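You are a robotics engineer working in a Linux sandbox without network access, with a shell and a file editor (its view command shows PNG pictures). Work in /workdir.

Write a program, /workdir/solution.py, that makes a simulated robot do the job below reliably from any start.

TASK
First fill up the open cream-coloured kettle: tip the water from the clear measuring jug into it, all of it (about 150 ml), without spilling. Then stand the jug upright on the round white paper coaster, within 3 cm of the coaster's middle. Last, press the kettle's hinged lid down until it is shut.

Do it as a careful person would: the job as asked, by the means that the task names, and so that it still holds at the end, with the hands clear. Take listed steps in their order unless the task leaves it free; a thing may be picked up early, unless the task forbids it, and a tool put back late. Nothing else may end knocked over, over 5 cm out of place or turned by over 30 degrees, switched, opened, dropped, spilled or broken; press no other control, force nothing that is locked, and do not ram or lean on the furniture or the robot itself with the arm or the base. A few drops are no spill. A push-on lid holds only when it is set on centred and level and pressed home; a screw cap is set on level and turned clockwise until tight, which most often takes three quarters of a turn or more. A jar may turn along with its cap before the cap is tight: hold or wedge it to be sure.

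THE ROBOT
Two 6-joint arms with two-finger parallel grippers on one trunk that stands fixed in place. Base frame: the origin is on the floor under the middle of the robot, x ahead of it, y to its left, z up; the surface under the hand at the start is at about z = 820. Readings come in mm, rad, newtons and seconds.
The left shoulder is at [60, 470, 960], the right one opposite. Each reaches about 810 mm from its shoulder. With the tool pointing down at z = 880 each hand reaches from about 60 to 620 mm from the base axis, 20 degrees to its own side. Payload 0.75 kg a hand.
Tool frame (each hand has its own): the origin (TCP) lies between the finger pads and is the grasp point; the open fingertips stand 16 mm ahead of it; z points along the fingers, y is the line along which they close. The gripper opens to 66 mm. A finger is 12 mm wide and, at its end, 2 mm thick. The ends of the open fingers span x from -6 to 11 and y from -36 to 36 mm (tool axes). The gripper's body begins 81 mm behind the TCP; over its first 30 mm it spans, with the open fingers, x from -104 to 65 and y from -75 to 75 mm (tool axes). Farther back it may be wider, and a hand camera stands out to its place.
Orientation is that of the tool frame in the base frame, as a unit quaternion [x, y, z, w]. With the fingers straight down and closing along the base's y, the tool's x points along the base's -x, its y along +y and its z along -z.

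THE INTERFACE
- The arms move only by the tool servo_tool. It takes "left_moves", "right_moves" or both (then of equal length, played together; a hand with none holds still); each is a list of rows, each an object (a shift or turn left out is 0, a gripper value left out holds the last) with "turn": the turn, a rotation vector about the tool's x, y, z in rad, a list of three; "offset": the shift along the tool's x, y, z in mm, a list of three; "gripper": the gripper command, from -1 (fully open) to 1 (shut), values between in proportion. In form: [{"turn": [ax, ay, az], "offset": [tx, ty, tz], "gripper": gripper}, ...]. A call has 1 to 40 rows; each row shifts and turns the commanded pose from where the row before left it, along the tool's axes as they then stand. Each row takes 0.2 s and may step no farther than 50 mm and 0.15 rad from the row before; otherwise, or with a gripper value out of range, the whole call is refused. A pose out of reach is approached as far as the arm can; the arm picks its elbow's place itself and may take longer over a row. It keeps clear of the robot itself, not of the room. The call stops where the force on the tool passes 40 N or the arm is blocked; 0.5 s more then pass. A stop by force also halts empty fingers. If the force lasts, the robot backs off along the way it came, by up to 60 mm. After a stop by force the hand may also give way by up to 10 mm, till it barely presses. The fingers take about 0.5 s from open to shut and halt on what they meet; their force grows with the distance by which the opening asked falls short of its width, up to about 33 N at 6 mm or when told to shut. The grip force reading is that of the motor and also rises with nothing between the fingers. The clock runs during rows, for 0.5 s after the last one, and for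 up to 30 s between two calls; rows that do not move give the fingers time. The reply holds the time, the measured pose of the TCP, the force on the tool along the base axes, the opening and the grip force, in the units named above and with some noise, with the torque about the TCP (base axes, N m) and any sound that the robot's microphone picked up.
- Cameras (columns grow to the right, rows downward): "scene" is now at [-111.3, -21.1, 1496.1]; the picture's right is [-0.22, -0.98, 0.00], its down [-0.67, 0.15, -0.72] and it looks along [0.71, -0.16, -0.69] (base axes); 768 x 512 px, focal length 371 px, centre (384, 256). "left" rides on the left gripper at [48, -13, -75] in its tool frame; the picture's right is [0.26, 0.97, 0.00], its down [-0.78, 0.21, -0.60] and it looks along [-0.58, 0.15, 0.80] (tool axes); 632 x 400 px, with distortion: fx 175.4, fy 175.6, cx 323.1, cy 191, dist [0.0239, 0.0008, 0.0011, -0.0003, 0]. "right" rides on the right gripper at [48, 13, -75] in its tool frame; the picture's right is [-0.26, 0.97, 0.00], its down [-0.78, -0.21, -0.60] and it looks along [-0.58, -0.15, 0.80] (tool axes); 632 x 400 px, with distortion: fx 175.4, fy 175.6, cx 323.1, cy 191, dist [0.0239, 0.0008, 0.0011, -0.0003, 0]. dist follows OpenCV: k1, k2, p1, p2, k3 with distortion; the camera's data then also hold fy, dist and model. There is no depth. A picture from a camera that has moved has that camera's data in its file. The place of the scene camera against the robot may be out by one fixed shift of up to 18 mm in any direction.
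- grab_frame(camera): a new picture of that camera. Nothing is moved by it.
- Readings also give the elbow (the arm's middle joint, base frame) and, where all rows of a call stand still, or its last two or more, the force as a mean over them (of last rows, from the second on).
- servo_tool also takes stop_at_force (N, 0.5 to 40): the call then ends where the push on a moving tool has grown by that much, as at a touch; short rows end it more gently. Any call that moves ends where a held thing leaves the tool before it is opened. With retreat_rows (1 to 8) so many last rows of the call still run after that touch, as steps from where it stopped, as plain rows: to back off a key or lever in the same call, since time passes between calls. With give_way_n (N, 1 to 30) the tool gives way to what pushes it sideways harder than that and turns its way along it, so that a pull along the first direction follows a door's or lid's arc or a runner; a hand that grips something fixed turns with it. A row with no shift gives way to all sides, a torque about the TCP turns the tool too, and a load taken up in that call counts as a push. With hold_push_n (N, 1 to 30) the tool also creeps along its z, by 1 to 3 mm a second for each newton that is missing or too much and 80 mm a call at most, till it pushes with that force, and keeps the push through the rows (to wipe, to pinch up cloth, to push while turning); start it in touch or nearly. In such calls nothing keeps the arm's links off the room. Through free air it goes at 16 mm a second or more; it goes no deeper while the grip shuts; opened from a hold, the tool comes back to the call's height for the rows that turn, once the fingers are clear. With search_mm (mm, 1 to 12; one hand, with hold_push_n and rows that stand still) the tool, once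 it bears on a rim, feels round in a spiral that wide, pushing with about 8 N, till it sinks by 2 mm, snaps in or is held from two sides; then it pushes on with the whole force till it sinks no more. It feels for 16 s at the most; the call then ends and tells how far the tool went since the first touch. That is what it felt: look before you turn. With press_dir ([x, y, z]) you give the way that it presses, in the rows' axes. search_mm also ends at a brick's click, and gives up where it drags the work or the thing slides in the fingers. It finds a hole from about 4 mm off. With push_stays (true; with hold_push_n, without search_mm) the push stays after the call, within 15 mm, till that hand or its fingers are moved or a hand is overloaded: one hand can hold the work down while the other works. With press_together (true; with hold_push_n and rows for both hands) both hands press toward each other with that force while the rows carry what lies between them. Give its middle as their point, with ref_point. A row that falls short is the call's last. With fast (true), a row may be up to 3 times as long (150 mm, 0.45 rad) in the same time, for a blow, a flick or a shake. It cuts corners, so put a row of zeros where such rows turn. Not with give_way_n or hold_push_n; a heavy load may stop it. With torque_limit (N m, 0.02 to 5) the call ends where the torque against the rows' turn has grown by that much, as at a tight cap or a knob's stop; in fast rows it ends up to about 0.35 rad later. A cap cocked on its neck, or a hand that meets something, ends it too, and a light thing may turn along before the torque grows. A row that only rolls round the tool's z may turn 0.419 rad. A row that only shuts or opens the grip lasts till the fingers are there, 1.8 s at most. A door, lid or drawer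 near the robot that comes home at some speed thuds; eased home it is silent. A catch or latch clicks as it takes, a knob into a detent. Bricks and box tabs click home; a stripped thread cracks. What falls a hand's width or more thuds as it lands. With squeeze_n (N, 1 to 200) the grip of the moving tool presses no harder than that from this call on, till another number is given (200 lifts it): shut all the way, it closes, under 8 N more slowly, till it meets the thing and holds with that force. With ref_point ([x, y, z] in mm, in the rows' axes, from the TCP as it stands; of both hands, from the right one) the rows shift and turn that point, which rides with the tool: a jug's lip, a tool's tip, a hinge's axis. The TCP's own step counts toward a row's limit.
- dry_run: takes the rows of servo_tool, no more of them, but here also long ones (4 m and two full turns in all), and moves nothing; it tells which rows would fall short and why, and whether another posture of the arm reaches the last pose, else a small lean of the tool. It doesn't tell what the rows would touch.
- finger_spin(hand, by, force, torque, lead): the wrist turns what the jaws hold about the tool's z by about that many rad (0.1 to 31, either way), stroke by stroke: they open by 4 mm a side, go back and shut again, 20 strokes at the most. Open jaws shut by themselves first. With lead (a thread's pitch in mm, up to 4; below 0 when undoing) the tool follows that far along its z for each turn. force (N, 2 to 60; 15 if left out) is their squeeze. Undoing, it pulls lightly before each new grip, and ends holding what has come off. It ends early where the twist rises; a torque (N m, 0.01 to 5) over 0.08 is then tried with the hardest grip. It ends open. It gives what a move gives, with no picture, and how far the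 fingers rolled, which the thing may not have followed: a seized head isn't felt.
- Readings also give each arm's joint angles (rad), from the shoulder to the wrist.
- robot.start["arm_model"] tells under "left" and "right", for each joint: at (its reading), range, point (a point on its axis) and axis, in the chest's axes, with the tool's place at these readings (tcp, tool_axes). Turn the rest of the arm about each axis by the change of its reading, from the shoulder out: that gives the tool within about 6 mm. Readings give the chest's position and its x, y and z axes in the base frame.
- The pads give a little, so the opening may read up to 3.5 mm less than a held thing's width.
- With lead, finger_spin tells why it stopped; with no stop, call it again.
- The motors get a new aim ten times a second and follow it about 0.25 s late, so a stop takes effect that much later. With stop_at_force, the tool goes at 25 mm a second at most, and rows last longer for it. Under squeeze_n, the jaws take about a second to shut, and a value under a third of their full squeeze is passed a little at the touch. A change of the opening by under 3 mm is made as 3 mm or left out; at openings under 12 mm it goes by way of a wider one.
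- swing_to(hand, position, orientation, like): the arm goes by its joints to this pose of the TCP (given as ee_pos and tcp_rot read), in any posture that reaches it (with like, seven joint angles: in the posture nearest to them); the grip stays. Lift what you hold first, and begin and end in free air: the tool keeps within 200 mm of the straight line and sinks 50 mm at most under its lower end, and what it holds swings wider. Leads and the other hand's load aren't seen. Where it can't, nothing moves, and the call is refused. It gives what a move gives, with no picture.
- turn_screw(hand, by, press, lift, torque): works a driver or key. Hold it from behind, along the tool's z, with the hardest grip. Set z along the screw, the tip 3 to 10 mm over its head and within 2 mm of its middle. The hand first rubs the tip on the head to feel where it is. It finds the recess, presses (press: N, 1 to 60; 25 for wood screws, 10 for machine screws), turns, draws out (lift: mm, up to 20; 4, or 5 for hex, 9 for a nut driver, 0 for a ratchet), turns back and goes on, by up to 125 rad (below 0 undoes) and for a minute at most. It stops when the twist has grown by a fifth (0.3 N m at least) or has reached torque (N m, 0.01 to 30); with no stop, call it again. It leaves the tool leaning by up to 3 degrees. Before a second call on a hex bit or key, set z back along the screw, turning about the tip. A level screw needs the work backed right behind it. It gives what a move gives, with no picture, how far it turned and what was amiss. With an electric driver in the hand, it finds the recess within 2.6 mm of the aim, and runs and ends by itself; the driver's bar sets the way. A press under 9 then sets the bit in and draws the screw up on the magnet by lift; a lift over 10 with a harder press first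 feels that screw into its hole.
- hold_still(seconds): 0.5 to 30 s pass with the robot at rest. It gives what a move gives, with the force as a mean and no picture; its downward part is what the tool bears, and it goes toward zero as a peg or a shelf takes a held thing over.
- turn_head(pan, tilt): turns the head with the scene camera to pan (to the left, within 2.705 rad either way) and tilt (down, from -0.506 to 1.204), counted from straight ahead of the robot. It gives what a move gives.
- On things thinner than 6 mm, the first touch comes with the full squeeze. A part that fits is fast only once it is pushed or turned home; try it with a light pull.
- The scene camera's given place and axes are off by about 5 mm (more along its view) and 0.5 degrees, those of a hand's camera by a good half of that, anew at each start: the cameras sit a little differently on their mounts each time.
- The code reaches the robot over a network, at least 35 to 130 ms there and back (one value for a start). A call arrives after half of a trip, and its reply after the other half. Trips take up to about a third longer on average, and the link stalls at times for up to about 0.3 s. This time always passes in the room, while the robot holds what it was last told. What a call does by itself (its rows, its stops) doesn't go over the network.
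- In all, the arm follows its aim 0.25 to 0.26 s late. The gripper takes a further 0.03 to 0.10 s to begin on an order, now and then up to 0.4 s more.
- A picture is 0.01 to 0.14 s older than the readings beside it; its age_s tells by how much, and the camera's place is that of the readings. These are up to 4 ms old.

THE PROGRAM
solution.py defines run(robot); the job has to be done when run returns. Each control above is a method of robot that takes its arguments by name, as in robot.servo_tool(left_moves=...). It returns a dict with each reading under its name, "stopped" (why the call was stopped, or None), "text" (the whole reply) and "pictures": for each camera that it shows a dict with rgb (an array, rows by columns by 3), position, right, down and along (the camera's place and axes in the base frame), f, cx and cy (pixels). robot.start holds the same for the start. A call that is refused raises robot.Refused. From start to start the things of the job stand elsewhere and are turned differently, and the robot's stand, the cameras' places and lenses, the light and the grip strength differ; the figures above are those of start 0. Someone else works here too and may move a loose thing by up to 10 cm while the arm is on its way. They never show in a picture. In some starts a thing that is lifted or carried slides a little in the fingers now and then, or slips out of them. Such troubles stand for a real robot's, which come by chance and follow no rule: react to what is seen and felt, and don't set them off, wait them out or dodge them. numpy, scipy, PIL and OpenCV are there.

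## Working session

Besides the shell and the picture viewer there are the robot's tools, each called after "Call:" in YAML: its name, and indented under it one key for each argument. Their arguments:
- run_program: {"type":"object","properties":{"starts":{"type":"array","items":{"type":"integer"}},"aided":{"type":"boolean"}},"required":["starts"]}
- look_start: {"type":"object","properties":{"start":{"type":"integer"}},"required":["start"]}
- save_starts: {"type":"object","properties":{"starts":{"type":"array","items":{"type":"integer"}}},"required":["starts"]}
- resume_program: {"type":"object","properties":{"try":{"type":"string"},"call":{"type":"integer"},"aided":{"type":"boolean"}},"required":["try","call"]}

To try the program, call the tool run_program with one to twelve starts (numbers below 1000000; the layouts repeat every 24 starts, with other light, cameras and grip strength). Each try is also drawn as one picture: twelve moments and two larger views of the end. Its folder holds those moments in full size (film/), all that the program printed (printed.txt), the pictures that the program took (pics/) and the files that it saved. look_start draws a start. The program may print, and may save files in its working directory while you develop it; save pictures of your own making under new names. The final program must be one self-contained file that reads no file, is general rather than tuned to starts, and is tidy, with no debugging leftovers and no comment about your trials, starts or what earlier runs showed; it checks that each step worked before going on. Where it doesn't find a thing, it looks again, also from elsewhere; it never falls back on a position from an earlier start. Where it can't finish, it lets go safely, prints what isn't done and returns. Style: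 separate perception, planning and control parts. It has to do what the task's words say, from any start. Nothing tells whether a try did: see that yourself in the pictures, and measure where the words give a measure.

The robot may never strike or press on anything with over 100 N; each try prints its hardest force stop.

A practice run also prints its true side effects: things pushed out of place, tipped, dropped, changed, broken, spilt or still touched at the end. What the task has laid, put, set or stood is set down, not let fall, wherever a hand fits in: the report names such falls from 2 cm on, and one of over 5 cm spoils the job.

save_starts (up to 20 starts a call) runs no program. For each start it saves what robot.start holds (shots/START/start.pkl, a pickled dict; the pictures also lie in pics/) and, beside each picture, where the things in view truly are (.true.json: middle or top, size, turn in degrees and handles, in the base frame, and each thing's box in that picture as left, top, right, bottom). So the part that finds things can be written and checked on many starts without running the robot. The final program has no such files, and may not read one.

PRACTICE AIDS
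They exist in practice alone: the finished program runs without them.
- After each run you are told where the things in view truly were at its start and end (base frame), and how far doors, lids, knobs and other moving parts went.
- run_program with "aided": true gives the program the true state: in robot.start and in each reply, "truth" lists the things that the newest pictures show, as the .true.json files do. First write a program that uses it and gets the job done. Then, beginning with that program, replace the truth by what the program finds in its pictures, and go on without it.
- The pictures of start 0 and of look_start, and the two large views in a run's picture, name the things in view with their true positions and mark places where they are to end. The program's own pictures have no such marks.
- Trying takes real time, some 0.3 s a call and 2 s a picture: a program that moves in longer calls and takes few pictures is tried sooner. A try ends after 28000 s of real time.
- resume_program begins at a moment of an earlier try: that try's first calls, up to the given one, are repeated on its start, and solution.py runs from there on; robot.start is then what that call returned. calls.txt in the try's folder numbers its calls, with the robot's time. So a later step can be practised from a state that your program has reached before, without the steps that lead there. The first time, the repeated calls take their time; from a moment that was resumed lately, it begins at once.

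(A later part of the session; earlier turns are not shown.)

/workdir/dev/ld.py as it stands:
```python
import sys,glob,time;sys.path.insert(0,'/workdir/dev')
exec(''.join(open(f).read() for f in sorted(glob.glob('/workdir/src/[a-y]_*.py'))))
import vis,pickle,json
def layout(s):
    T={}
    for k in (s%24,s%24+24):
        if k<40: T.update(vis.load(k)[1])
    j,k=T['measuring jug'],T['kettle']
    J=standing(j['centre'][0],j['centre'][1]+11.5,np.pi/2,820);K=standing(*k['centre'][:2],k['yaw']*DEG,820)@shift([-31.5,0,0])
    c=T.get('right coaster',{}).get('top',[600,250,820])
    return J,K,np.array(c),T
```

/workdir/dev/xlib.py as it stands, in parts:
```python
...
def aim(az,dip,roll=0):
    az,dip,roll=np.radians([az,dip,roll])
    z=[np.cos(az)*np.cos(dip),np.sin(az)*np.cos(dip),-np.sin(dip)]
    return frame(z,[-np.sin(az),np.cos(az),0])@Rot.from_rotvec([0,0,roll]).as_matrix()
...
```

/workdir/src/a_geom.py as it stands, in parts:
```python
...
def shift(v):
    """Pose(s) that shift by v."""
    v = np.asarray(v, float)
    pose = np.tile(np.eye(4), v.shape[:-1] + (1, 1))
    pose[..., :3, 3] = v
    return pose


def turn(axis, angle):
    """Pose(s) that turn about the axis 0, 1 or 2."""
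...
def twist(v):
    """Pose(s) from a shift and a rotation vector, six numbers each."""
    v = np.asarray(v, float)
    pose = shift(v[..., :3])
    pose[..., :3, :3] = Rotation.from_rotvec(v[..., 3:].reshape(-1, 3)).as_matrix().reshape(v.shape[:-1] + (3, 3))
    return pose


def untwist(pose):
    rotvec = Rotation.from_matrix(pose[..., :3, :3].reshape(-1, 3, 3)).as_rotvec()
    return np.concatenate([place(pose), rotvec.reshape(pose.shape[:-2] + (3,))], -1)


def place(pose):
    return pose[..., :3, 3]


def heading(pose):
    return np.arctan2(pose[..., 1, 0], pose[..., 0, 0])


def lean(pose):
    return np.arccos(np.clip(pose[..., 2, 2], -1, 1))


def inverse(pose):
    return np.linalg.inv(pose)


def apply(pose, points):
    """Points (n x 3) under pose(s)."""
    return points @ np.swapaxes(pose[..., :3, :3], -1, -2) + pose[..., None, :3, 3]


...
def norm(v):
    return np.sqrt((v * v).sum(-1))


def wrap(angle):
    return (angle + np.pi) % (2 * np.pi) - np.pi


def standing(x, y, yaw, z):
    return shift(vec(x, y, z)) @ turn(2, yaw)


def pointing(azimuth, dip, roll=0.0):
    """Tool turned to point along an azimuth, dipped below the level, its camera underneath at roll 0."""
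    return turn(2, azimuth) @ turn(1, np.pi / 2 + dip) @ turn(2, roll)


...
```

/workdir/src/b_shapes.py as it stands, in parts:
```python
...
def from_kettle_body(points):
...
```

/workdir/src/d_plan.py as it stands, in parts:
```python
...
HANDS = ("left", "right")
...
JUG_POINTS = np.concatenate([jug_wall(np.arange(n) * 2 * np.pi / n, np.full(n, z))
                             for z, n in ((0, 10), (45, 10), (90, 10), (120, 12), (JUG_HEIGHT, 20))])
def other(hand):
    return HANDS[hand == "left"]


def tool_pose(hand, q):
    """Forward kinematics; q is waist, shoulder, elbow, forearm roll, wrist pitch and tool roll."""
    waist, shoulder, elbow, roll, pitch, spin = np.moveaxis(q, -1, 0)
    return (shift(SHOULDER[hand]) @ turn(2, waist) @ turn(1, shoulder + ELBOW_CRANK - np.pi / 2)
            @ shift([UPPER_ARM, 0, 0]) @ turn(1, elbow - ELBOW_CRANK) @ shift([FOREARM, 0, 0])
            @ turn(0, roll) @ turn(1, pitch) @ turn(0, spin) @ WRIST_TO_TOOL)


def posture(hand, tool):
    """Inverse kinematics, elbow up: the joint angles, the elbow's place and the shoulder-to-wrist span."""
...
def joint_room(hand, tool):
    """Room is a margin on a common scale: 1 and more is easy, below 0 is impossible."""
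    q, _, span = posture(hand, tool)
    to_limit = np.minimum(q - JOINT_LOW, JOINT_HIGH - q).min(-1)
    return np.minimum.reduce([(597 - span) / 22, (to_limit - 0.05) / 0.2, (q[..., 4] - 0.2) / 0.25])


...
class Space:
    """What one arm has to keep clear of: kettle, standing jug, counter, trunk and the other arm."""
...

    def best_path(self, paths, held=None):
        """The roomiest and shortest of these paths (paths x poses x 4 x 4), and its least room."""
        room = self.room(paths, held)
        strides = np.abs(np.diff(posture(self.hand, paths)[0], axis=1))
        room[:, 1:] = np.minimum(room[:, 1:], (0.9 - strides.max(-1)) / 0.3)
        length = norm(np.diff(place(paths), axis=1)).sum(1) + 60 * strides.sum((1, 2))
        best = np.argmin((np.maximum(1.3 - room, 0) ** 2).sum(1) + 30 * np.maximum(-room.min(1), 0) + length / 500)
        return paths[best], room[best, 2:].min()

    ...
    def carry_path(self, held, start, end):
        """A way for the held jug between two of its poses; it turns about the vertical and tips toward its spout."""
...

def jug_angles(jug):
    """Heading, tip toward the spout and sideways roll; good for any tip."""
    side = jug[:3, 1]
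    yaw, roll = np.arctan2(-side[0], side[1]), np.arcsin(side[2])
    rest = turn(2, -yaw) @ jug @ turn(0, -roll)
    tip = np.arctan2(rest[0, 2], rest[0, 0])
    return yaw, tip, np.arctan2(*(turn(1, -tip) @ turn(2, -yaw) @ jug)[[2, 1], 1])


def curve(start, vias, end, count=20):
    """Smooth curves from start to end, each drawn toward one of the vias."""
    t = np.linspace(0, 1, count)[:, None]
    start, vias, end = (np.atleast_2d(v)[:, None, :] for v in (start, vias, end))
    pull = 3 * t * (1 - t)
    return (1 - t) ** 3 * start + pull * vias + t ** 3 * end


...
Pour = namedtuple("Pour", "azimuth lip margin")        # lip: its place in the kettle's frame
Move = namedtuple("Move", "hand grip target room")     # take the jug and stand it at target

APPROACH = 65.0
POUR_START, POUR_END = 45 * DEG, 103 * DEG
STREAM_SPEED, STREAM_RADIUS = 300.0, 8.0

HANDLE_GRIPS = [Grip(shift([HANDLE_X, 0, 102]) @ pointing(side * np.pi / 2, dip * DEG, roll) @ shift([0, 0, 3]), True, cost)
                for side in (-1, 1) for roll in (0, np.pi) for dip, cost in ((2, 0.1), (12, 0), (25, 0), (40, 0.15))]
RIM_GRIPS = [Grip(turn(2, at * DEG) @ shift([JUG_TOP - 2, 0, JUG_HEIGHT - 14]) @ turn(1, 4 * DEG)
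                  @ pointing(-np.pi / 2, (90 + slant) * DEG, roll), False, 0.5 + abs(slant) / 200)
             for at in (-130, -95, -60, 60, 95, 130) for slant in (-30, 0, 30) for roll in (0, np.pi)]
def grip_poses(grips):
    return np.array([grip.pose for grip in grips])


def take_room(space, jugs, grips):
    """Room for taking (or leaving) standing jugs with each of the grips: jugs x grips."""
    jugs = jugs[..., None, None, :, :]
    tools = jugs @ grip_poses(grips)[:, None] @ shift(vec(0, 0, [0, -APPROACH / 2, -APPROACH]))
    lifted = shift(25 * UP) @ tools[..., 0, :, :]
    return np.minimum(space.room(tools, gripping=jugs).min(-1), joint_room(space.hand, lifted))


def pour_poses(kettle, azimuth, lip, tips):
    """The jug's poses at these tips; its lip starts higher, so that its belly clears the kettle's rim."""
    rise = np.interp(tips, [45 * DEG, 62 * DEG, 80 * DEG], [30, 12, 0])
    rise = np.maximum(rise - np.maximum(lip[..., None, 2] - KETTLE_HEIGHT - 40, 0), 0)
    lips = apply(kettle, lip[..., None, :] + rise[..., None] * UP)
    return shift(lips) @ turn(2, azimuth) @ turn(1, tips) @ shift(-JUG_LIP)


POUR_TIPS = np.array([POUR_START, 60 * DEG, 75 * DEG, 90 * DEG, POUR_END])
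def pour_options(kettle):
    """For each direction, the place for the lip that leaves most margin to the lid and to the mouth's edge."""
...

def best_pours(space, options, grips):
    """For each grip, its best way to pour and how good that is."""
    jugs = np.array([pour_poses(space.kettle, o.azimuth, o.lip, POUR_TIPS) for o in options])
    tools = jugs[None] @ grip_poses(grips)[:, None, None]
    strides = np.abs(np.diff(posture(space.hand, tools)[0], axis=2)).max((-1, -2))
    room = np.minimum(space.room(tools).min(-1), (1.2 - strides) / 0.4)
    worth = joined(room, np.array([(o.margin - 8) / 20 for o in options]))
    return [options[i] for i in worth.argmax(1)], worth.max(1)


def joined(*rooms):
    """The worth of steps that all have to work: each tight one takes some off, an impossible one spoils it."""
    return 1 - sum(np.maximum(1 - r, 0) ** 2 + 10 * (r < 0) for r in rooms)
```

```bash
cd /workdir/src; cat >> d_plan.py <<'E'


def costs(grips):
    return np.array([grip.cost for grip in grips])


def standing_poses(spots, kettle):
    """The jug on each of these spots in every heading, where it is well clear of the kettle."""
    yaws = np.arange(24) * 15 * DEG
    poses = standing(spots[:, None, 0], spots[:, None, 1], yaws[None, :], COUNTER).reshape(-1, 4, 4)
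    points = np.concatenate([JUG_POINTS[::2], [(HANDLE_X, 0, 40), (HANDLE_X, 0, 130)]])
    return poses[from_kettle_body(apply(inverse(kettle) @ poses, points)).min(-1) > 25]


def move_effort(jug, targets):
    return norm(place(targets) - place(jug)) / 1500 + np.abs(wrap(heading(targets) - heading(jug))) / 25


def can_carry(space, grip, start, end):
    lift = shift(20 * UP)
    return space.carry_path(grip.pose, lift @ start, lift @ end)[1] > 0


def best_move(spaces, jug, targets, worth_there):
    """The best way to take the standing jug to one of the targets, given what it is worth to have it there."""
    grips = HANDLE_GRIPS + RIM_GRIPS
    keep = np.argsort(move_effort(jug, targets) - worth_there)[:60]
    targets, worth_there = targets[keep], worth_there[keep] - move_effort(jug, targets[keep])
    ranked = []
    for hand, space in spaces.items():
        here = take_room(space, jug, grips)
        usable = [grip for grip, room in zip(grips, here) if room > 0]
        if usable:
            worth = worth_there[:, None] + joined(here[here > 0], take_room(space, targets, usable)) - 1 - costs(usable)
            for t, g in zip(*np.unravel_index(np.argsort(-worth, axis=None)[:15], worth.shape)):
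                ranked.append(Move(hand, usable[g], targets[t], worth[t, g]))
    for move in sorted(ranked, key=lambda m: -m.worth):
        if move.worth > HOPELESS and can_carry(spaces[move.hand], move.grip, jug, move.target):
            return move
    return None


def plan_pour(jug, kettle, spots, may_move):
    """Either (hand, grip) to pour with, or a Move that brings the jug to where it can be poured from; or None."""
    spaces = {hand: Space(hand, kettle) for hand in HANDS}
    options = pour_options(kettle)
    pour_worth = {hand: best_pours(spaces[hand], options, HANDLE_GRIPS)[1] - costs(HANDLE_GRIPS) for hand in HANDS}
    direct = np.array([joined(take_room(spaces[hand], jug, HANDLE_GRIPS)) - 1 + pour_worth[hand] for hand in HANDS])
    direct[1] -= HAND_OVER_COST
    h, g = np.unravel_index(direct.argmax(), direct.shape)
    if may_move and direct[h, g] < 1 - EXTRA_MOVE_COST - HAND_OVER_COST:
        targets = standing_poses(spots, kettle)
        worth = np.full(len(targets), -np.inf)
        for hand, cost in zip(HANDS, (0, HAND_OVER_COST)):
            good = np.argsort(-pour_worth[hand])[:6]
            there = joined(take_room(spaces[hand], targets, [HANDLE_GRIPS[i] for i in good])) - 1
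            worth = np.maximum(worth, (there + pour_worth[hand][good]).max(1) - cost)
        move = best_move(spaces, jug, targets, worth - EXTRA_MOVE_COST)
        if move and move.worth > direct[h, g]:
            return move
    return (HANDS[h], HANDLE_GRIPS[g]) if direct[h, g] > HOPELESS else None


def on_coaster(coaster):
    return standing(coaster[0], coaster[1], np.arange(36) * 10 * DEG, COUNTER)


def coaster_worth(space, coaster, grips):
    """For each heading on the coaster and each grip; hand and handle had better stay on the robot's side of it."""
    targets = on_coaster(coaster)
    hands = place(targets[:, None] @ grip_poses(grips) @ shift([0, 0, -100]))
    return joined(take_room(space, targets, grips)) - np.maximum(hands[..., 0] - coaster[0] + 90, 0) / 150


def plan_set_down(hand, grip, jug, kettle, coaster, spots):
    """Where the hand that holds the jug is to stand it: on the coaster, or else where the other hand can take over."""
    space, helper = Space(hand, kettle), Space(other(hand), kettle)
    if coaster is not None:
        targets = on_coaster(coaster)
        worth = coaster_worth(space, coaster, [grip])[:, 0] - move_effort(jug, targets) / 3
        for i in np.argsort(-worth)[:6]:
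            if worth[i] > 0 and can_carry(space, grip, jug, targets[i]):
                return targets[i], True
    targets = standing_poses(spots, kettle)
    worth = joined(take_room(space, targets, [grip])[:, 0]) - norm(place(targets) - place(targets[0])) / 1500
    keep = np.argsort(-worth)[:120]
    targets, worth = targets[keep], worth[keep] - move_effort(jug, targets[keep]) / 3
    grips = HANDLE_GRIPS + RIM_GRIPS[::3]
    onward = 1 if coaster is None else coaster_worth(helper, coaster, grips).max(0)
    worth += np.maximum((joined(take_room(helper, targets, grips)) + onward - costs(grips)).max(1), HOPELESS)
    for i in np.argsort(-worth)[:20]:
        if can_carry(space, grip, jug, targets[i]):
            return targets[i], False
    return None, False


def plan_to_coaster(jug, kettle, coaster, spots):
    """A Move that stands the jug on the coaster, or else one that brings it within the other hand's reach."""
    spaces = {hand: Space(hand, kettle) for hand in HANDS}
    grips = HANDLE_GRIPS + RIM_GRIPS
    targets, ranked, onward = on_coaster(coaster), [], {}
    for hand, space in spaces.items():
        there = coaster_worth(space, coaster, grips) - costs(grips)
        onward[hand] = there.max(0)
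        worth = there + joined(take_room(space, jug, grips)) - 1 - move_effort(jug, targets)[:, None] / 3
        for t, g in zip(*np.unravel_index(np.argsort(-worth, axis=None)[:15], worth.shape)):
            ranked.append(Move(hand, grips[g], targets[t], worth[t, g]))
    for move in sorted(ranked, key=lambda m: -m.worth):
        if move.worth > HOPELESS and can_carry(spaces[move.hand], move.grip, jug, move.target):
            return move
    targets = standing_poses(spots, kettle)
    count = len(HANDLE_GRIPS)
    worth = np.max([(joined(take_room(spaces[hand], targets, HANDLE_GRIPS)) - 1 + onward[hand][:count]).max(1)
                    for hand in HANDS], 0)
    return best_move(spaces, jug, targets, worth)
E
python3 - <<'E'
p='/workdir/src/d_plan.py';s=open(p).read()
s=s.replace('"hand grip target room")     #','"hand grip target worth")    #')
s=s.replace('STREAM_SPEED, STREAM_RADIUS = 300.0, 8.0\n','STREAM_SPEED, STREAM_RADIUS = 300.0, 8.0\nHAND_OVER_COST, EXTRA_MOVE_COST, HOPELESS = 0.15, 0.4, -3.0\n')
open(p,'w').write(s)
E
cat > e_ctrl.py <<'E'


# ======================================================================================
# Control
# ======================================================================================

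class Trouble(Exception):
    """A step did not work."""


def resample(path, speed, spin):
    """Poses 0.2 s apart along a path, starting and ending gently."""
    steps = untwist(inverse(path[:-1]) @ path[1:])
    effort = np.r_[0, np.cumsum(np.maximum(norm(steps[:, :3]) / speed, norm(steps[:, 3:]) / spin) + 1e-6)]
    count = int(np.ceil(effort[-1] / 0.2)) + 2
    pace = np.minimum(np.minimum(np.arange(1, count + 1), np.arange(count, 0, -1)), 3)
    at = np.interp(np.cumsum(pace) / pace.sum() * effort[-1], effort, np.arange(len(path)))
    index = np.minimum(at.astype(int), len(path) - 2)
    return path[index] @ twist(steps[index] * (at - index)[:, None])


def gap_between(pose, goal):
    """Shift and turn, in the base axes, that take a pose to the goal."""
    return np.r_[place(goal) - place(pose), Rotation.from_matrix(goal[:3, :3] @ pose[:3, :3].T).as_rotvec()]


def nudged(poses, by):
    """Poses shifted and turned about their own origins, in the base axes."""
    change = twist(by)
    result = np.array(np.broadcast_arrays(poses, change)[0])
    result[..., :3, :3] = change[..., :3, :3] @ poses[..., :3, :3]
    result[..., :3, 3] += place(change)
    return result


class Rig:
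    """The robot's arms, head and cameras. It tracks the commanded poses, which the soft arms trail."""

    def __init__(self, robot):
        self.robot, self.state = robot, robot.start
        self.aim = {hand: self.tool(hand) for hand in HANDS}
        self.home = dict(self.aim)

    def tool(self, hand):
        pose = shift(self.state[hand + "_ee_pos"])
        pose[:3, :3] = Rotation.from_quat(self.state[hand + "_tcp_rot"]).as_matrix()
        return pose

    def width(self, hand):
        return self.state[hand + "_grip_width"]

    def squeeze(self, hand):
        return self.state[hand + "_finger_force"]

    def force(self, hand):
        return np.array(self.state[hand + "_contact_force"])

    def lag(self, hand):
        return gap_between(self.tool(hand), self.aim[hand])

    def picture(self, camera):
        return self.robot.grab_frame(camera=camera)["pictures"][camera]

    def wait(self, seconds):
        self.state = self.robot.hold_still(seconds=seconds)

    def play(self, hand, aims, opening=None, **options):
        """Send commanded poses, one a row. Returns why the arm stopped or fell short, or None."""
        for first in range(0, len(aims), 40):
            part = aims[first:first + 40]
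            steps = untwist(inverse(np.concatenate([self.aim[hand][None], part[:-1]])) @ part)
            rows = [{"offset": step[:3].tolist(), "turn": step[3:].tolist()} for step in steps]
            if opening is not None:
                rows[0]["gripper"] = float(np.clip(1 - opening / 33, -1, 1))
            self.state = self.robot.servo_tool(**{hand + "_moves": rows}, **options)
            self.aim[hand] = part[-1]
            why = self.state["stopped"] or ("out of reach" if "out of reach" in self.state["text"] else None)
            if why:
                self.aim[hand] = self.tool(hand)
                return why
        return None

    def follow(self, hand, path, speed=160.0, spin=0.55, keep_lag=0.0, opening=None, **options):
        """Lead the tool from where it is along the path; keep_lag is the share of its present lag to allow for."""
        path = np.concatenate([self.tool(hand)[None], np.reshape(path, (-1, 4, 4))])
        poses = resample(path, speed, spin)
        share = np.linspace(1, keep_lag, len(poses) + 1)[1:, None]
        return self.play(hand, nudged(poses, share * self.lag(hand)), opening, **options)

    def settle(self, hand, goal, within=2.5, tries=4):
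        """Correct the command until the reading is at the goal."""
        for _ in range(tries):
            if norm(gap_between(self.tool(hand), goal) * [1, 1, 1, 120, 120, 120]) < within:
                break
            why = self.follow(hand, goal, speed=60, spin=0.3, keep_lag=1.0)
            if why:
                return why
        return None

    def set_fingers(self, hand, opening):
        self.play(hand, np.array([self.aim[hand]] * 4), opening)
E
cat > ../dev/aid.py <<'E'
import pickle
class Spy:
    """Records every call, for offline work."""
    def __init__(s,robot):
        s.r=robot; s.start=robot.start; s.Refused=robot.Refused; s.log=[('start','',{},robot.start)]; s.tag=''
    def __getattr__(s,n):
        def f(**k):
            d=getattr(s.r,n)(**k); s.log.append((n,s.tag,k,d))
            if 'clock' in d:
                extra=[l for l in d['text'].split('\n') if not l.startswith(('left_','right_','chest','head','clock','left joints','right joints'))]
                if extra or d['stopped']: print('     NOTE',len(s.log)-1,d['stopped'],extra)
            return d
        return f
    def truth(s,name,fresh=False):
        for n,t,k,d in s.log[::-1]:
            for x in (d.get('truth') or []):
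                if x['name']==name: return x
            if fresh and d.get('truth'): return None
    def save(s): pickle.dump(s.log,open('log.pkl','wb'))
def true_kettle(k): return standing(*k['centre'][:2],k['yaw']*DEG,820)@shift([-31.5,0,0])
def true_jug(j,guess=None):
    c,h=np.array(j['centre']),np.array(j['handles'][0])
    if guess is None: return standing(c[0],c[1],j['yaw']*DEG+np.pi,c[2]-72.5)@shift([11.5,0,0])
    from scipy.optimize import least_squares
    def P(v): return nudged(guess,np.r_[0,0,0,v])
    def f(v):
        R=P(v)[:3,:3]
        yaw=np.arctan2(-R[1,0],-R[0,0])
        return np.r_[R@[-80,0,7.5]-(h-c),(np.arccos(R[2,2])/DEG-j['tilt'])*1.5,wrap(yaw-j['yaw']*DEG)/DEG*np.hypot(R[0,0],R[1,0])*1.5,v*3]
    J=P(least_squares(f,np.zeros(3)).x); J[:3,3]=c-J[:3,:3]@[-11.5,0,72.5]; return J
def rr(v,n=0): return np.round(np.asarray(v,float),n).tolist()
E
cat > ../dev/feas.py <<'E'
from ld import *
def spots_of(J,K):
    p=place(J)[:2];g=np.array([(x,y) for x in(0,-40,50,100,150) for y in (0,-60,-120,30)])+p
    return g[g[:,0]>=min(p[0],place(K)[0])]
def gi(g): return [i for i,x in enumerate(HANDLE_GRIPS+RIM_GRIPS) if x is g][0]
def ds(J): return (place(J)[:2].round().tolist(),round(heading(J)/DEG))
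for s in map(int,sys.argv[1:] or range(24)):
    J,K,c,T=layout(s);t=time.time();out=[];sp=spots_of(J,K)
    p=plan_pour(J,K,sp,True)
    if isinstance(p,Move):
        out.append(f'STAGE {p.hand} g{gi(p.grip)} {ds(J)}->{ds(p.target)} w{p.worth:.2f}');J=p.target;p=plan_pour(J,K,sp,False)
    h,g=p;S=Space(h,K);po,w=best_pours(S,pour_options(K),[g]);po=po[0]
    P0=pour_poses(K,po.azimuth,po.lip,POUR_TIPS)[0]
    path,room=S.carry_path(g.pose,shift(25*UP)@J,P0)
    out.append(f'pour {h} g{gi(g)} w{w[0]:.2f} m{po.margin:.0f} route {room:.1f}')
    tg,ok=plan_set_down(h,g,P0,K,c,sp);out.append(f'down {ds(tg)} {ok}')
    if not ok:
        m=plan_to_coaster(tg,K,c,sp);out.append(f'{m.hand} g{gi(m.grip)} {ds(m.target)} w{m.worth:.2f}')
    print(s,' | '.join(out),round(time.time()-t,1))
E
cd ../dev; python3 feas.py
```

```text
0 pour right g1 w0.82 m19 route 1.3 | down ([370.0, 156.0], 90) False | left g1 ([661.0, 212.0], 90) w0.93 1.7
1 pour right g1 w1.00 m28 route -0.2 | down ([467.0, 32.0], 60) False | left g1 ([716.0, 202.0], 80) w0.93 1.9
2 pour left g1 w1.00 m28 route 0.5 | down ([479.0, 226.0], 0) True 1.3
3 pour left g0 w0.82 m19 route -4.6 | down ([585.0, 259.0], 0) True 1.4
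4 pour right g1 w1.00 m28 route 0.2 | down ([361.0, 124.0], 90) False | left g1 ([662.0, 180.0], 80) w0.93 1.8
5 pour left g1 w0.59 m16 route 0.5 | down ([596.0, 175.0], 10) True 1.2
6 pour left g1 w0.97 m25 route 0.3 | down ([594.0, 316.0], 0) True 1.2
7 pour right g0 w0.82 m19 route 1.5 | down ([325.0, 42.0], 75) False | left g1 ([571.0, 193.0], 70) w0.93 1.7
8 STAGE right g1 ([329.0, 132.0], 90)->([329.0, 162.0], 135) w0.18 | pour left g8 w0.78 m30 route -5.6 | down ([542.0, 169.0], -80) True 2.2
9 pour left g0 w0.98 m25 route -8.2 | down ([566.0, 258.0], 0) True 1.2
10 pour right g1 w0.70 m17 route 1.7 | down ([407.0, 116.0], 90) False | left g1 ([600.0, 250.0], 90) w0.95 1.7
11 pour left g2 w0.55 m28 route 0.4 | down ([555.0, 167.0], 20) True 3.6
12 pour right g1 w0.18 m10 route 0.4 | down ([452.0, 142.0], 90) False | left g1 ([735.0, 217.0], 80) w0.91 5.2Traceback (most recent call last):
  File "/workdir/dev/feas.py", line 16, in <module>
    tg,ok=plan_set_down(h,g,P0,K,c,sp);out.append(f'down {ds(tg)} {ok}')
                                                          ~~^^^^
  File "/workdir/dev/feas.py", line 6, in ds
    def ds(J): return (place(J)[:2].round().tolist(),round(heading(J)/DEG))
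                       ~~~~~^^^
  File "<string>", line 54, in place
TypeError: 'NoneType' object is not subscriptable
```

```bash
cd /workdir/dev; cat > t4.py <<'E'
from ld import *
np.set_printoptions(linewidth=200,suppress=True)
for s in (3,1,13):
    J,K,c,T=layout(s)
    p=plan_pour(J,K,np.array([place(J)[:2]]),False)
    print(s,p and p[0])
    if not p: continue
    h,g=p;S=Space(h,K);po,w=best_pours(S,pour_options(K),[g]);po=po[0]
    PP=pour_poses(K,po.azimuth,po.lip,POUR_TIPS);P0=PP[0]
    print('phi',po.azimuth/DEG,po.lip);print(posture(h,PP@g.pose)[0].round(2),posture(h,PP@g.pose)[2].round())
    path,room=S.carry_path(g.pose,shift(25*UP)@J,P0)
    q,_,sp=posture(h,path)
    print(np.c_[place(path),q,sp,joint_room(h,path),S.room(path,g.pose)][::2].round(1))
E
python3 t4.py
```

```text
3 left
phi -22.0 [-25.  -5. 266.]
[[-0.83 -0.01  1.85 -1.66  1.16  1.07]
 [-0.79  0.05  1.66 -1.61  1.19  0.67]
 [-0.76  0.16  1.44 -1.57  1.23  0.29]
 [-0.72  0.31  1.18 -1.54  1.27 -0.09]
 [-0.69  0.47  0.91 -1.52  1.3  -0.42]] [410. 451. 493. 534. 567.]
[[ 340.    88.5  946.9   -1.4    0.5    1.9    1.7    1.4   -2.5  389.9    2.6    1.6]
 [ 315.5   84.8 1050.1   -1.4    0.2    2.1    1.8    1.2   -2.5  355.7    2.6    2. ]
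 [ 295.9   81.5 1130.7   -1.4   -0.1    2.1    1.8    1.    -2.4  354.6    3.     2.3]
 [ 280.3   78.3 1190.3   -1.4   -0.2    2.     1.8    0.8   -2.3  367.7    2.3    2.3]
 [ 267.8   74.8 1230.4   -1.3   -0.3    2.     1.7    0.5   -2.2  381.7    1.4    1.4]
 [ 257.5   70.6 1252.6   -1.3   -0.4    1.9    1.5    0.3   -2.1  390.1    0.5    0.5]
 [ 248.5   65.3 1258.6   -1.2   -0.4    1.9    1.     0.1   -1.7  391.6   -0.5   -0.5]
 [ 240.    58.5 1249.9   -1.1   -0.4    1.9   -1.6    0.2    0.9  388.4    0.2    0.2]
 [ 231.2   49.8 1228.1   -0.9   -0.3    2.    -1.7    0.6    1.   386.7    1.6    1.6]
 [ 221.1   38.8 1194.8   -0.8   -0.1    1.9   -1.7    1.     1.1  396.6    3.1    2.6]]
1 right
phi 84.0 [-15.  10. 251.]
[[ 0.4  -0.35  2.12 -1.59  0.65  0.91]
 [ 0.52 -0.3   2.03 -1.58  0.8   0.64]
 [ 0.63 -0.22  1.9  -1.58  0.94  0.35]
 [ 0.73 -0.12  1.78 -1.62  1.05  0.1 ]
 [ 0.8  -0.03  1.69 -1.67  1.12 -0.1 ]] [346. 368. 398. 425. 445.]
[[ 469.9  -60.5  946.4    1.1    0.6    1.6   -1.7    1.1    2.2  463.     2.7    0.9]
 [ 486.8 -100.6 1062.1    1.     0.4    1.6   -1.6    1.     1.8  461.7    3.2    1.5]
 [ 499.7 -133.9 1152.3    1.     0.2    1.5   -1.4    1.     1.5  481.2    3.1    1.7]
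 [ 508.7 -162.9 1218.5    0.9    0.2    1.4   -1.3    1.     1.2  503.9    3.1    2. ]
 [ 514.  -190.2 1262.2    0.8    0.1    1.3   -1.2    1.     0.9  519.3    3.1    1.3]
 [ 515.6 -218.3 1285.2    0.8    0.1    1.3   -1.2    1.     0.8  522.2    3.1    1.9]
 [ 513.5 -249.7 1289.     0.8    0.     1.3   -1.2    1.     0.7  510.     3.     1.3]
 [ 507.7 -287.  1275.2    0.7   -0.1    1.5   -1.2    0.9    0.7  482.     2.8   -0.2]
 [ 498.4 -332.8 1245.3    0.6   -0.2    1.7   -1.3    0.8    0.7  438.1    2.5    1.1]
 [ 485.5 -389.4 1201.     0.5   -0.3    2.    -1.5    0.7    0.8  379.8    2.1    0.8]]
13 None
```

```bash
cd /workdir/src; python3 - <<'E'
p='d_plan.py';s=open(p).read()
a=s.index('    def best_path(self');b=s.index('def jug_angles')
s=s[:a]+'''    def search_path(self, start, end, spread, to_tool, held=None, lowest=None):
        """Bend the straight way from start to end until it has room. Returns the tool's path and its least room."""
        rng = np.random.default_rng(0)
        middle = np.array([start + (end - start) / 3, start + (end - start) * 2 / 3])
        spread = np.array([spread, spread], float)
        best = middle
        for _ in range(6):
            controls = middle + spread * rng.normal(size=(70, 2, len(start))) * rng.uniform(0.2, 1.2, (70, 1, 1))
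            controls[0] = best
            if lowest is not None:
                controls = np.clip(controls, *lowest)
            paths = to_tool(bezier(start, controls, end))
            room = self.room(paths, held)
            strides = np.abs(np.diff(posture(self.hand, paths)[0], axis=1))
            room[:, 1:] = np.minimum(room[:, 1:], (0.9 - strides.max(-1)) / 0.3)
            length = norm(np.diff(place(paths), axis=1)).sum(1) + 60 * strides.sum((1, 2))
            wanted = np.minimum(1.4, np.minimum(room[0, 0], room[0, -1]) + 4 * np.sin(np.linspace(0, np.pi, room.shape[1])))
            short = np.maximum(wanted - room, 0)
            order = np.argsort((short ** 2).sum(1) + 5 * short.max(1) + length / 400)
            best, middle = controls[order[0]], controls[order[:7]].mean(0)
            spread = 0.5 * spread + 0.6 * controls[order[:7]].std(0)
            if short[order[0]].max() < 0.15:
                break
        return paths[order[0]], room[order[0], 2:-1].min()

    def free_path(self, start, end):
        """A way for the empty hand, planned in the joints."""
        a, b = posture(self.hand, start)[0], posture(self.hand, end)[0]
        return self.search_path(a, b, [0.3, 0.5, 0.4, 0.3, 0.4, 0.2], lambda q: tool_pose(self.hand, q))

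    def carry_path(self, held, start, end):
        """A way for the held jug between two of its poses that never tips it farther than it is at one of them."""
        pivot = shift(place(held))
        a, b = (np.r_[place(jug @ pivot), jug_angles(jug)] for jug in (start, end))
        bounds = (np.array([-np.inf, -np.inf, min(a[2], b[2]), -np.inf, -0.1, -0.35]),
                  np.array([np.inf, np.inf, np.inf, np.inf, max(a[4], b[4], 0.1), 0.35]))

        def to_tool(v):
            return shift(v[..., :3]) @ turn(2, v[..., 3]) @ turn(1, v[..., 4]) @ turn(0, v[..., 5]) @ inverse(pivot) @ held

        swing = wrap(b[3] - a[3])
        found = []
        for swing in [swing] + [swing - 2 * np.pi * np.sign(swing)] * int(abs(swing) > 2.3):
            b[3] = a[3] + swing
            found.append(self.search_path(a, b, [110, 110, 130, 0.4, 0.3, 0.12], to_tool, held, bounds))
        return max(found, key=lambda path_and_room: path_and_room[1])


'''+s[b:]
s=s.replace('held=None, lowest=None','held=None, bounds=None').replace('if lowest is not None','if bounds is not None').replace('*lowest','*bounds')
a=s.index('def curve(');b=s.index('# ====',a)
s=s[:a]+'''def bezier(start, controls, end, count=20):
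    t = np.linspace(0, 1, count)[:, None]
    return ((1 - t) ** 3 * start + 3 * t * (1 - t) ** 2 * controls[:, None, 0]
            + 3 * t ** 2 * (1 - t) * controls[:, None, 1] + t ** 3 * end)


'''+s[b:]
a=s.index('def best_pours');b=s.index('def joined')
s=s[:a]+'''def pour_worth(space, options, grips):
    """How good it is to pour with each grip in each of the ways: grips x options."""
    jugs = np.array([pour_poses(space.kettle, o.azimuth, o.lip, POUR_TIPS) for o in options])
    tools = jugs[None] @ grip_poses(grips)[:, None, None]
    strides = np.abs(np.diff(posture(space.hand, tools)[0], axis=2)).max((-1, -2))
    room = np.minimum(space.room(tools).min(-1), (1.2 - strides) / 0.4)
    return joined(room, np.array([(o.margin - 8) / 20 for o in options]))


def way_to_pour(space, grip, jug, pour):
    start = pour_poses(space.kettle, pour.azimuth, pour.lip, POUR_TIPS)[0]
    return space.carry_path(grip.pose, jug, start)


def first_that_holds(ranked, true_worth, tries=8):
    """Check (hoped worth, choice) pairs, best first, until no unchecked one can beat the best checked."""
    best = (HOPELESS, None)
    for hoped, choice in sorted(ranked, key=lambda pair: -pair[0])[:tries]:
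        if hoped < best[0] + 0.08:
            break
        best = max(best, (hoped + joined(true_worth(choice) + 0.2) - 1, choice), key=lambda pair: pair[0])
    return best


def top(worth, count):
    """Indices of the highest entries."""
    return zip(*np.unravel_index(np.argsort(-worth, axis=None)[:count], worth.shape))


'''+s[b:]
a=s.index('def can_carry');
s=s[:a]+'''def carry_room(space, grip, start, end):
    lift = shift(LIFT * UP)
    return space.carry_path(grip.pose, lift @ start, lift @ end)[1]


def best_move(spaces, jug, targets, worth_there):
    """The best Move of the standing jug to one of the targets; worth_there(hand, grips) is targets x grips."""
    grips, ranked = HANDLE_GRIPS + RIM_GRIPS, []
    for hand, space in spaces.items():
        here = take_room(space, jug, grips)
        usable = [grip for grip, room in zip(grips, here) if room > 0]
        if usable:
            worth = (worth_there(hand, usable) + joined(here[here > 0]) - 1 - costs(usable)
                     - move_effort(jug, targets)[:, None])
            ranked += [(worth[t, g], Move(hand, usable[g], targets[t]))
                       for g in range(len(usable)) for t in np.argsort(-worth[:, g])[:2]]
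    return first_that_holds(ranked, lambda move: carry_room(spaces[move.hand], move.grip, jug, move.target), 14)


def best_stopover(spaces, jug, targets, worth):
    """The best Move to one of these poses on the counter, from which the job goes on with the given worth."""
    keep = np.argsort(move_effort(jug, targets) - worth)[:50]
    targets, worth = targets[keep], worth[keep] - EXTRA_MOVE_COST
    return best_move(spaces, jug, targets, lambda hand, grips:
                     worth[:, None] + joined(take_room(spaces[hand], targets, grips)) - 1)


def plan_pour(jug, kettle, spots, may_move):
    """A Move without target, to pour with; or one that brings the jug to where it can be poured from; or None."""
    spaces = {hand: Space(hand, kettle) for hand in HANDS}
    options = pour_options(kettle)
    pouring, ranked = {}, []
    for hand, cost in zip(HANDS, (0, HAND_OVER_COST)):
        pouring[hand] = pour_worth(spaces[hand], options, HANDLE_GRIPS) - costs(HANDLE_GRIPS)[:, None] - cost
        worth = pouring[hand] + joined(take_room(spaces[hand], jug, HANDLE_GRIPS))[:, None] - 1
        ranked += [(worth[g, o], (hand, HANDLE_GRIPS[g], options[o]))
                   for g in range(len(HANDLE_GRIPS)) for o in np.argsort(-worth[g])[:2]]
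    direct, choice = first_that_holds(ranked, lambda c: way_to_pour(spaces[c[0]], c[1], shift(LIFT * UP) @ jug, c[2])[1])
    if may_move and direct < 1 - EXTRA_MOVE_COST - HAND_OVER_COST - 0.15:
        targets = standing_poses(spots, kettle)
        worth = np.full(len(targets), -np.inf)
        for hand in HANDS:
            by_grip = pouring[hand].max(1)
            good = np.argsort(-by_grip)[:6]
            there = joined(take_room(spaces[hand], targets, [HANDLE_GRIPS[i] for i in good])) - 1
            worth = np.maximum(worth, (there + by_grip[good]).max(1))
        staged, move = best_stopover(spaces, jug, targets, worth)
        if staged > direct:
            return move
    return choice and Move(choice[0], choice[1], None)


def choose_pour(space, grip, jug):
    """The best way to pour from the jug in the hand, or None."""
    options = pour_options(space.kettle)
    worth = pour_worth(space, options, [grip])[0]
    return first_that_holds(list(zip(worth, options)), lambda pour: way_to_pour(space, grip, jug, pour)[1])[1]


def on_coaster(coaster):
    return standing(coaster[0], coaster[1], np.arange(36) * 10 * DEG, COUNTER)


def coaster_worth(space, coaster, grips):
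    """For each heading on the coaster and each grip; the hand had better stay on the robot's side of it."""
    targets = on_coaster(coaster)
    hands = place(targets[:, None] @ grip_poses(grips) @ shift([0, 0, -100]))
    return joined(take_room(space, targets, grips)) - np.maximum(hands[..., 0] - coaster[0] + 90, 0) / 150


def plan_onto_coaster(space, grip, jug, coaster):
    """The pose on the coaster for the jug in this hand, or None if the hand does not get there with ease."""
    targets = on_coaster(coaster)
    worth = coaster_worth(space, coaster, [grip])[:, 0] - move_effort(jug, targets) / 3
    worth, target = first_that_holds(list(zip(worth, targets)), lambda target: carry_room(space, grip, jug, target))
    return target if worth > 0 else None


def plan_hand_over(space, grip, jug, coaster, spots):
    """A pose on the counter for the jug in this hand, if possible one from which the other hand can go on."""
    helper = Space(other(space.hand), space.kettle)
    targets = standing_poses(spots, space.kettle)
    worth = joined(take_room(space, targets, [grip])[:, 0]) - norm(place(targets)[:, :2] - spots[0]) / 1500
    keep = np.argsort(-worth)[:120]
    targets, worth = targets[keep], worth[keep] - move_effort(jug, targets[keep]) / 3
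    grips = HANDLE_GRIPS + RIM_GRIPS[::3]
    onward = 1 if coaster is None else coaster_worth(helper, coaster, grips).max(0)
    worth += np.maximum((joined(take_room(helper, targets, grips)) + onward - costs(grips)).max(1) - 2, -1.5)
    return first_that_holds(list(zip(worth, targets)), lambda target: carry_room(space, grip, jug, target), 20)[1]


def plan_to_coaster(jug, kettle, coaster, spots):
    """A Move that stands the jug on the coaster, or else one that brings it within the other hand's reach; or None."""
    spaces = {hand: Space(hand, kettle) for hand in HANDS}
    move = best_move(spaces, jug, on_coaster(coaster), lambda hand, grips: coaster_worth(spaces[hand], coaster, grips))[1]
    if move is None:
        targets = standing_poses(spots, kettle)
        worth = np.max([(joined(take_room(space, targets, HANDLE_GRIPS)) - 1
                         + coaster_worth(space, coaster, HANDLE_GRIPS).max(0)).max(1) for space in spaces.values()], 0)
        move = best_stopover(spaces, jug, targets, worth)[1]
    return move
'''
s=s.replace('"hand grip target worth")    #','"hand grip target")          #').replace('APPROACH = 65.0','APPROACH, LIFT = 65.0, 25.0').replace('shift(25 * UP) @ tools','shift(LIFT * UP) @ tools')
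s=s.replace('''def top(worth, count):
    """Indices of the highest entries."""
    return zip(*np.unravel_index(np.argsort(-worth, axis=None)[:count], worth.shape))


''','')
open(p,'w').write(s)
E
cat > ../dev/feas.py <<'E'
from ld import *
def spots_of(J,K):
    p=place(J)[:2];g=np.array([(x,y) for x in(0,-50,-100,50,100,150) for y in (0,-60,-120,30)])+p
    return g[g[:,0]>=min(p[0],place(K)[0])]
def gi(g): return [i for i,x in enumerate(HANDLE_GRIPS+RIM_GRIPS) if x is g][0]
def ds(J): return (place(J)[:2].round().tolist(),round(heading(J)/DEG))
for s in map(int,sys.argv[1:] or range(24)):
  J,K,c,T=layout(s);t=time.time();out=[];sp=spots_of(J,K)
  try:
    p=plan_pour(J,K,sp,True)
    if p.target is not None:
        out.append(f'STAGE {p.hand} g{gi(p.grip)} {ds(J)}->{ds(p.target)}');J=p.target;p=plan_pour(J,K,sp,False)
    h,g,_=p;S=Space(h,K);JL=shift(25*UP)@J;po=choose_pour(S,g,JL);w=pour_worth(S,[po],[g])[0,0]
    P0=pour_poses(K,po.azimuth,po.lip,POUR_TIPS)[0]
    path,room=S.carry_path(g.pose,JL,P0)
    out.append(f'pour {h} g{gi(g)} take {take_room(S,J,[g])[0]:.1f} w{w:.2f} m{po.margin:.0f} route {room:.1f}')
    tg=plan_onto_coaster(S,g,P0,c)
    if tg is None:
        tg=plan_hand_over(S,g,P0,c,sp);out.append(f'down {ds(tg)}')
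        m=plan_to_coaster(tg,K,c,sp);out.append(f'{m.hand} g{gi(m.grip)} {ds(m.target)}')
    else: out.append(f'coaster {ds(tg)}')
  except Exception as e: out.append(repr(e))
  print(s,' | '.join(out),round(time.time()-t,1))
E
cd ../dev; python3 feas.py
```

```text
0 pour right g1 take 1.0 w0.82 m19 route 1.5 | down ([370.0, 156.0], 90) | left g1 ([661.0, 212.0], 90) 2.2
1 pour right g1 take 0.9 w1.00 m28 route 1.8 | down ([467.0, 32.0], 75) | left g1 ([716.0, 202.0], 80) 2.0
2 pour left g1 take 1.0 w1.00 m28 route 1.3 | coaster ([479.0, 226.0], 0) 1.9
3 pour left g0 take 1.2 w0.82 m19 route 1.4 | coaster ([585.0, 259.0], 0) 1.8
4 pour right g1 take 1.0 w1.00 m28 route 1.4 | down ([361.0, 124.0], 90) | left g1 ([662.0, 180.0], 90) 2.3
5 pour left g1 take 0.8 w0.59 m16 route 1.0 | coaster ([596.0, 175.0], 10) 2.4
6 pour left g1 take 0.4 w0.97 m25 route 1.4 | coaster ([594.0, 316.0], 0) 1.5
7 pour right g0 take 1.2 w0.82 m19 route 1.4 | down ([325.0, 42.0], 75) | left g1 ([571.0, 193.0], 70) 2.1
8 STAGE left g1 ([329.0, 132.0], 90)->([329.0, 132.0], 0) | pour right g11 take 0.7 w0.82 m19 route 1.6 | down ([329.0, 132.0], -30) | left g1 ([542.0, 169.0], 0) 3.6
9 pour left g0 take 1.2 w0.98 m25 route 1.4 | coaster ([566.0, 258.0], 0) 2.1
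10 pour right g1 take 1.0 w0.70 m17 route 1.4 | down ([407.0, 116.0], 90) | left g1 ([600.0, 250.0], 90) 1.7
11 pour left g2 take 0.6 w0.55 m28 route 1.0 | coaster ([555.0, 167.0], 20) 1.7
12 STAGE left g1 ([452.0, 142.0], 90)->([452.0, 142.0], 0) | pour right g9 take 1.0 w1.00 m28 route 1.5 | down ([452.0, 142.0], 0) | left g1 ([735.0, 217.0], 10) 2.8
13 STAGE left g1 ([447.0, 208.0], 90)->([447.0, 208.0], 105) | pour right g1 take 0.4 w1.00 m28 route 1.7 | down ([447.0, 208.0], 105) | left g1 ([611.0, 250.0], 90) 3.1
14 STAGE left g37 ([519.0, 94.0], 90)->([419.0, 124.0], 165) | pour left g8 take 1.2 w0.99 m30 route 0.9 | coaster ([664.0, 221.0], -80) 2.9
15 pour left g0 take 1.2 w0.82 m19 route 1.4 | coaster ([595.0, 344.0], 0) 1.8
16 pour right g1 take 1.0 w1.00 m28 route 1.6 | down ([300.0, 158.0], 90) | left g1 ([624.0, 272.0], 90) 1.9
17 pour left g1 take 1.0 w0.82 m19 route 1.3 | coaster ([495.0, 175.0], 0) 1.6
18 STAGE left g36 ([422.0, 138.0], 90)->([422.0, 138.0], 75) | pour left g1 take 1.0 w0.82 m19 route 1.4 | coaster ([570.0, 162.0], 0) 2.4
19 AttributeError("'NoneType' object has no attribute 'target'") 0.8
20 pour left g1 take 1.0 w0.95 m28 route 1.1 | coaster ([602.0, 335.0], 0) 1.6
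21 pour right g1 take 1.0 w1.00 m28 route 1.4 | down ([490.0, 112.0], 90) | left g1 ([625.0, 280.0], 90) 1.8
22 pour right g2 take 0.6 w1.00 m30 route 1.4 | down ([277.0, 144.0], 105) | left g1 ([482.0, 206.0], 90) 1.7
23 pour right g1 take 0.7 w1.00 m28 route 1.3 | down ([407.0, 150.0], 90) | left g1 ([600.0, 250.0], 90) 2.2
```

```bash
cd /workdir; cat > dev/e3.py <<'E'
def looking_pose(hand, space, target, avoid_az=None):
    az,dip,dist=[x.ravel() for x in np.meshgrid(np.arange(-180,180,10)*DEG,np.array([15,30,45])*DEG,[190,230,280])]
    P=shift(target)@pointing(az,dip)@shift(vec(-48,0,-dist))
    room=np.minimum(space.room(P),1.5)
    sc=room*2-abs(np.cos(az-avoid_az))*2-abs(np.cos(az-np.arctan2(target[1],target[0]+110)))-dist/300-dip
    return P[sc.argmax()]
def run(robot):
    robot=Spy(robot); rig=Rig(robot)
    def shot(tag,*cams):
        robot.tag=tag
        for c in cams: rig.picture(c)
    def rep(tag,h,goal):
        print(tag,h,'t',rig.state['clock'],'err',rr(gap_between(goal,rig.tool(h))*[1,1,1,57,57,57],1),'lag',rr(rig.lag(h)*[1,1,1,57,57,57],1),'F',rr(rig.force(h)),'w',rig.width(h),rig.squeeze(h))
    def dev(h,held):
        Jr=rig.tool(h)@inverse(held); Jt=true_jug(robot.truth('measuring jug'),Jr)
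        print('      true-read at tcp',rr(gap_between(Jr@held,Jt@held)*[1,1,1,57,57,57],1),'lip',rr(apply(Jt,JUG_LIP[None])[0]-apply(Jr,JUG_LIP[None])[0]),'tilt',rr(lean(Jt)/DEG)); return Jr,Jt
    def take(h,g,K):
        J=true_jug(robot.truth('measuring jug')); G=J@g.pose; pre=G@shift([0,0,-APPROACH-10])
        path,room=Space(h,K,J).free_path(rig.tool(h),pre); print('free room',room)
        rig.follow(h,path,speed=200,spin=0.65,opening=36 if g.on_handle else 50); rep('pre',h,pre); shot('pre',h,'scene')
        J2=true_jug(robot.truth('measuring jug')); print('   moved',rr(place(J2)-place(J)),rr((heading(J2)-heading(J))/DEG))
        mid=G@shift([0,0,-35]); rig.follow(h,mid,speed=60,keep_lag=1); rep('mid',h,mid); rig.settle(h,mid); rep('mid',h,mid); shot('mid',h)
        rig.follow(h,G,speed=50,keep_lag=1); rep('at',h,G); shot('at',h)
        rig.set_fingers(h,0); rep('shut',h,G); shot('shut',h,'scene')
        held=g.pose; dev(h,held)
        up=shift(LIFT*UP)@G; rig.follow(h,shift(15*UP)@up,speed=50); rep('lift',h,up); shot('lift',h,'scene'); dev(h,held)
        return held
    def put(h,held,K,T):
        S=Space(h,K); path,room=S.carry_path(held,rig.tool(h)@inverse(held),shift((LIFT+15)*UP)@T); print('carry room',room)
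        rig.follow(h,path,speed=130,spin=0.45,keep_lag=0.5); rep('above',h,path[-1]); goal=shift(LIFT*UP)@T@held; rig.settle(h,goal); rep('above',h,goal)
        shot('above',h,'scene'); dev(h,held)
        goal=shift(-5*UP)@T@held; rig.follow(h,goal,speed=30); rep('down',h,goal); shot('down','scene'); dev(h,held)
        rig.set_fingers(h,36); rep('open',h,goal)
        rig.follow(h,goal@shift([0,0,-APPROACH]),speed=70,keep_lag=1); shot('off',h,'scene'); J=true_jug(robot.truth('measuring jug')); print('   stands',rr(place(J)-place(T)))
        path,room=Space(h,K,J).free_path(rig.tool(h),rig.home[h]); rig.follow(h,path,speed=200,spin=0.65,opening=66); shot('home','scene')
    try:
        J=true_jug(robot.truth('measuring jug')); K=true_kettle(robot.truth('kettle')); spots=place(J)[None,:2]
        m=plan_pour(J,K,spots,True)
        if m.target is not None:
            put(m.hand,take(m.hand,m.grip,K),K,m.target); J=true_jug(robot.truth('measuring jug')); m=plan_pour(J,K,spots,False)
        h,g=m.hand,m.grip; held=take(h,g,K); K=true_kettle(robot.truth('kettle')); S=Space(h,K)
        Jh=rig.tool(h)@inverse(held); po=choose_pour(S,g,Jh); print('pour',rr(wrap(po.azimuth-heading(K))/DEG),po.lip,po.margin)
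        path,room=way_to_pour(S,g,Jh,po); print('room',room)
        rig.follow(h,path,speed=130,spin=0.45,keep_lag=0.5); rep('entry',h,path[-1]); rig.settle(h,path[-1]); rep('entry',h,path[-1])
        o=other(h); So=Space(o,K,None,path[-1]); V=looking_pose(o,So,apply(K,np.array([[0,0,240.]]))[0],po.azimuth)
        pth,room=So.free_path(rig.tool(o),V); print('observer',rr(place(V)),room); rig.follow(o,pth,speed=200,spin=0.65)
        fix=np.zeros(6)
        tips=np.r_[45,45,55,np.arange(60,104,6)]*DEG
        for a,b in zip(tips[:-1],tips[1:]):
            ps=nudged(pour_poses(K,po.azimuth,po.lip,np.linspace(a,b,4)[1:])@held,fix)
            rig.follow(h,ps,speed=40,spin=0.12,keep_lag=1); rep('tip%d'%round(b/DEG),h,ps[-1]); shot('tip%d'%round(b/DEG),o,'scene',*([h] if b<60*DEG else []))
            Jr,Jt=dev(h,held); lip=apply(inverse(K)@Jt,JUG_LIP[None])[0]; print('      lip in kettle frame',rr(lip))
            fix[:3]=apply(Jr,JUG_LIP[None])[0]-apply(Jt,JUG_LIP[None])[0]
        rig.wait(2); shot('end',o,'scene')
        rig.follow(h,nudged(pour_poses(K,po.azimuth,po.lip,np.linspace(b,45*DEG,10)[1:])@held,fix),speed=80,spin=0.4,keep_lag=0.8); shot('back',o,'scene')
        pth,room=Space(o,K,None,rig.tool(h)).free_path(rig.tool(o),rig.home[o]); rig.follow(o,pth,speed=200,spin=0.65)
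        c=robot.truth('right coaster'); c=c and np.array(c['top'])
        Jh=rig.tool(h)@inverse(held); T=plan_onto_coaster(S,g,Jh,c)
        if T is None:
            T=plan_hand_over(S,g,Jh,c,spots); put(h,held,K,T); J=true_jug(robot.truth('measuring jug')); m=plan_to_coaster(J,K,c,spots); h=m.hand; held=take(h,m.grip,K); T=m.target
        put(h,held,K,T)
    finally:
        robot.save()
E
cat src/[a-e]_*.py dev/aid.py dev/e3.py > solution.py
```

```text
(no output)
```

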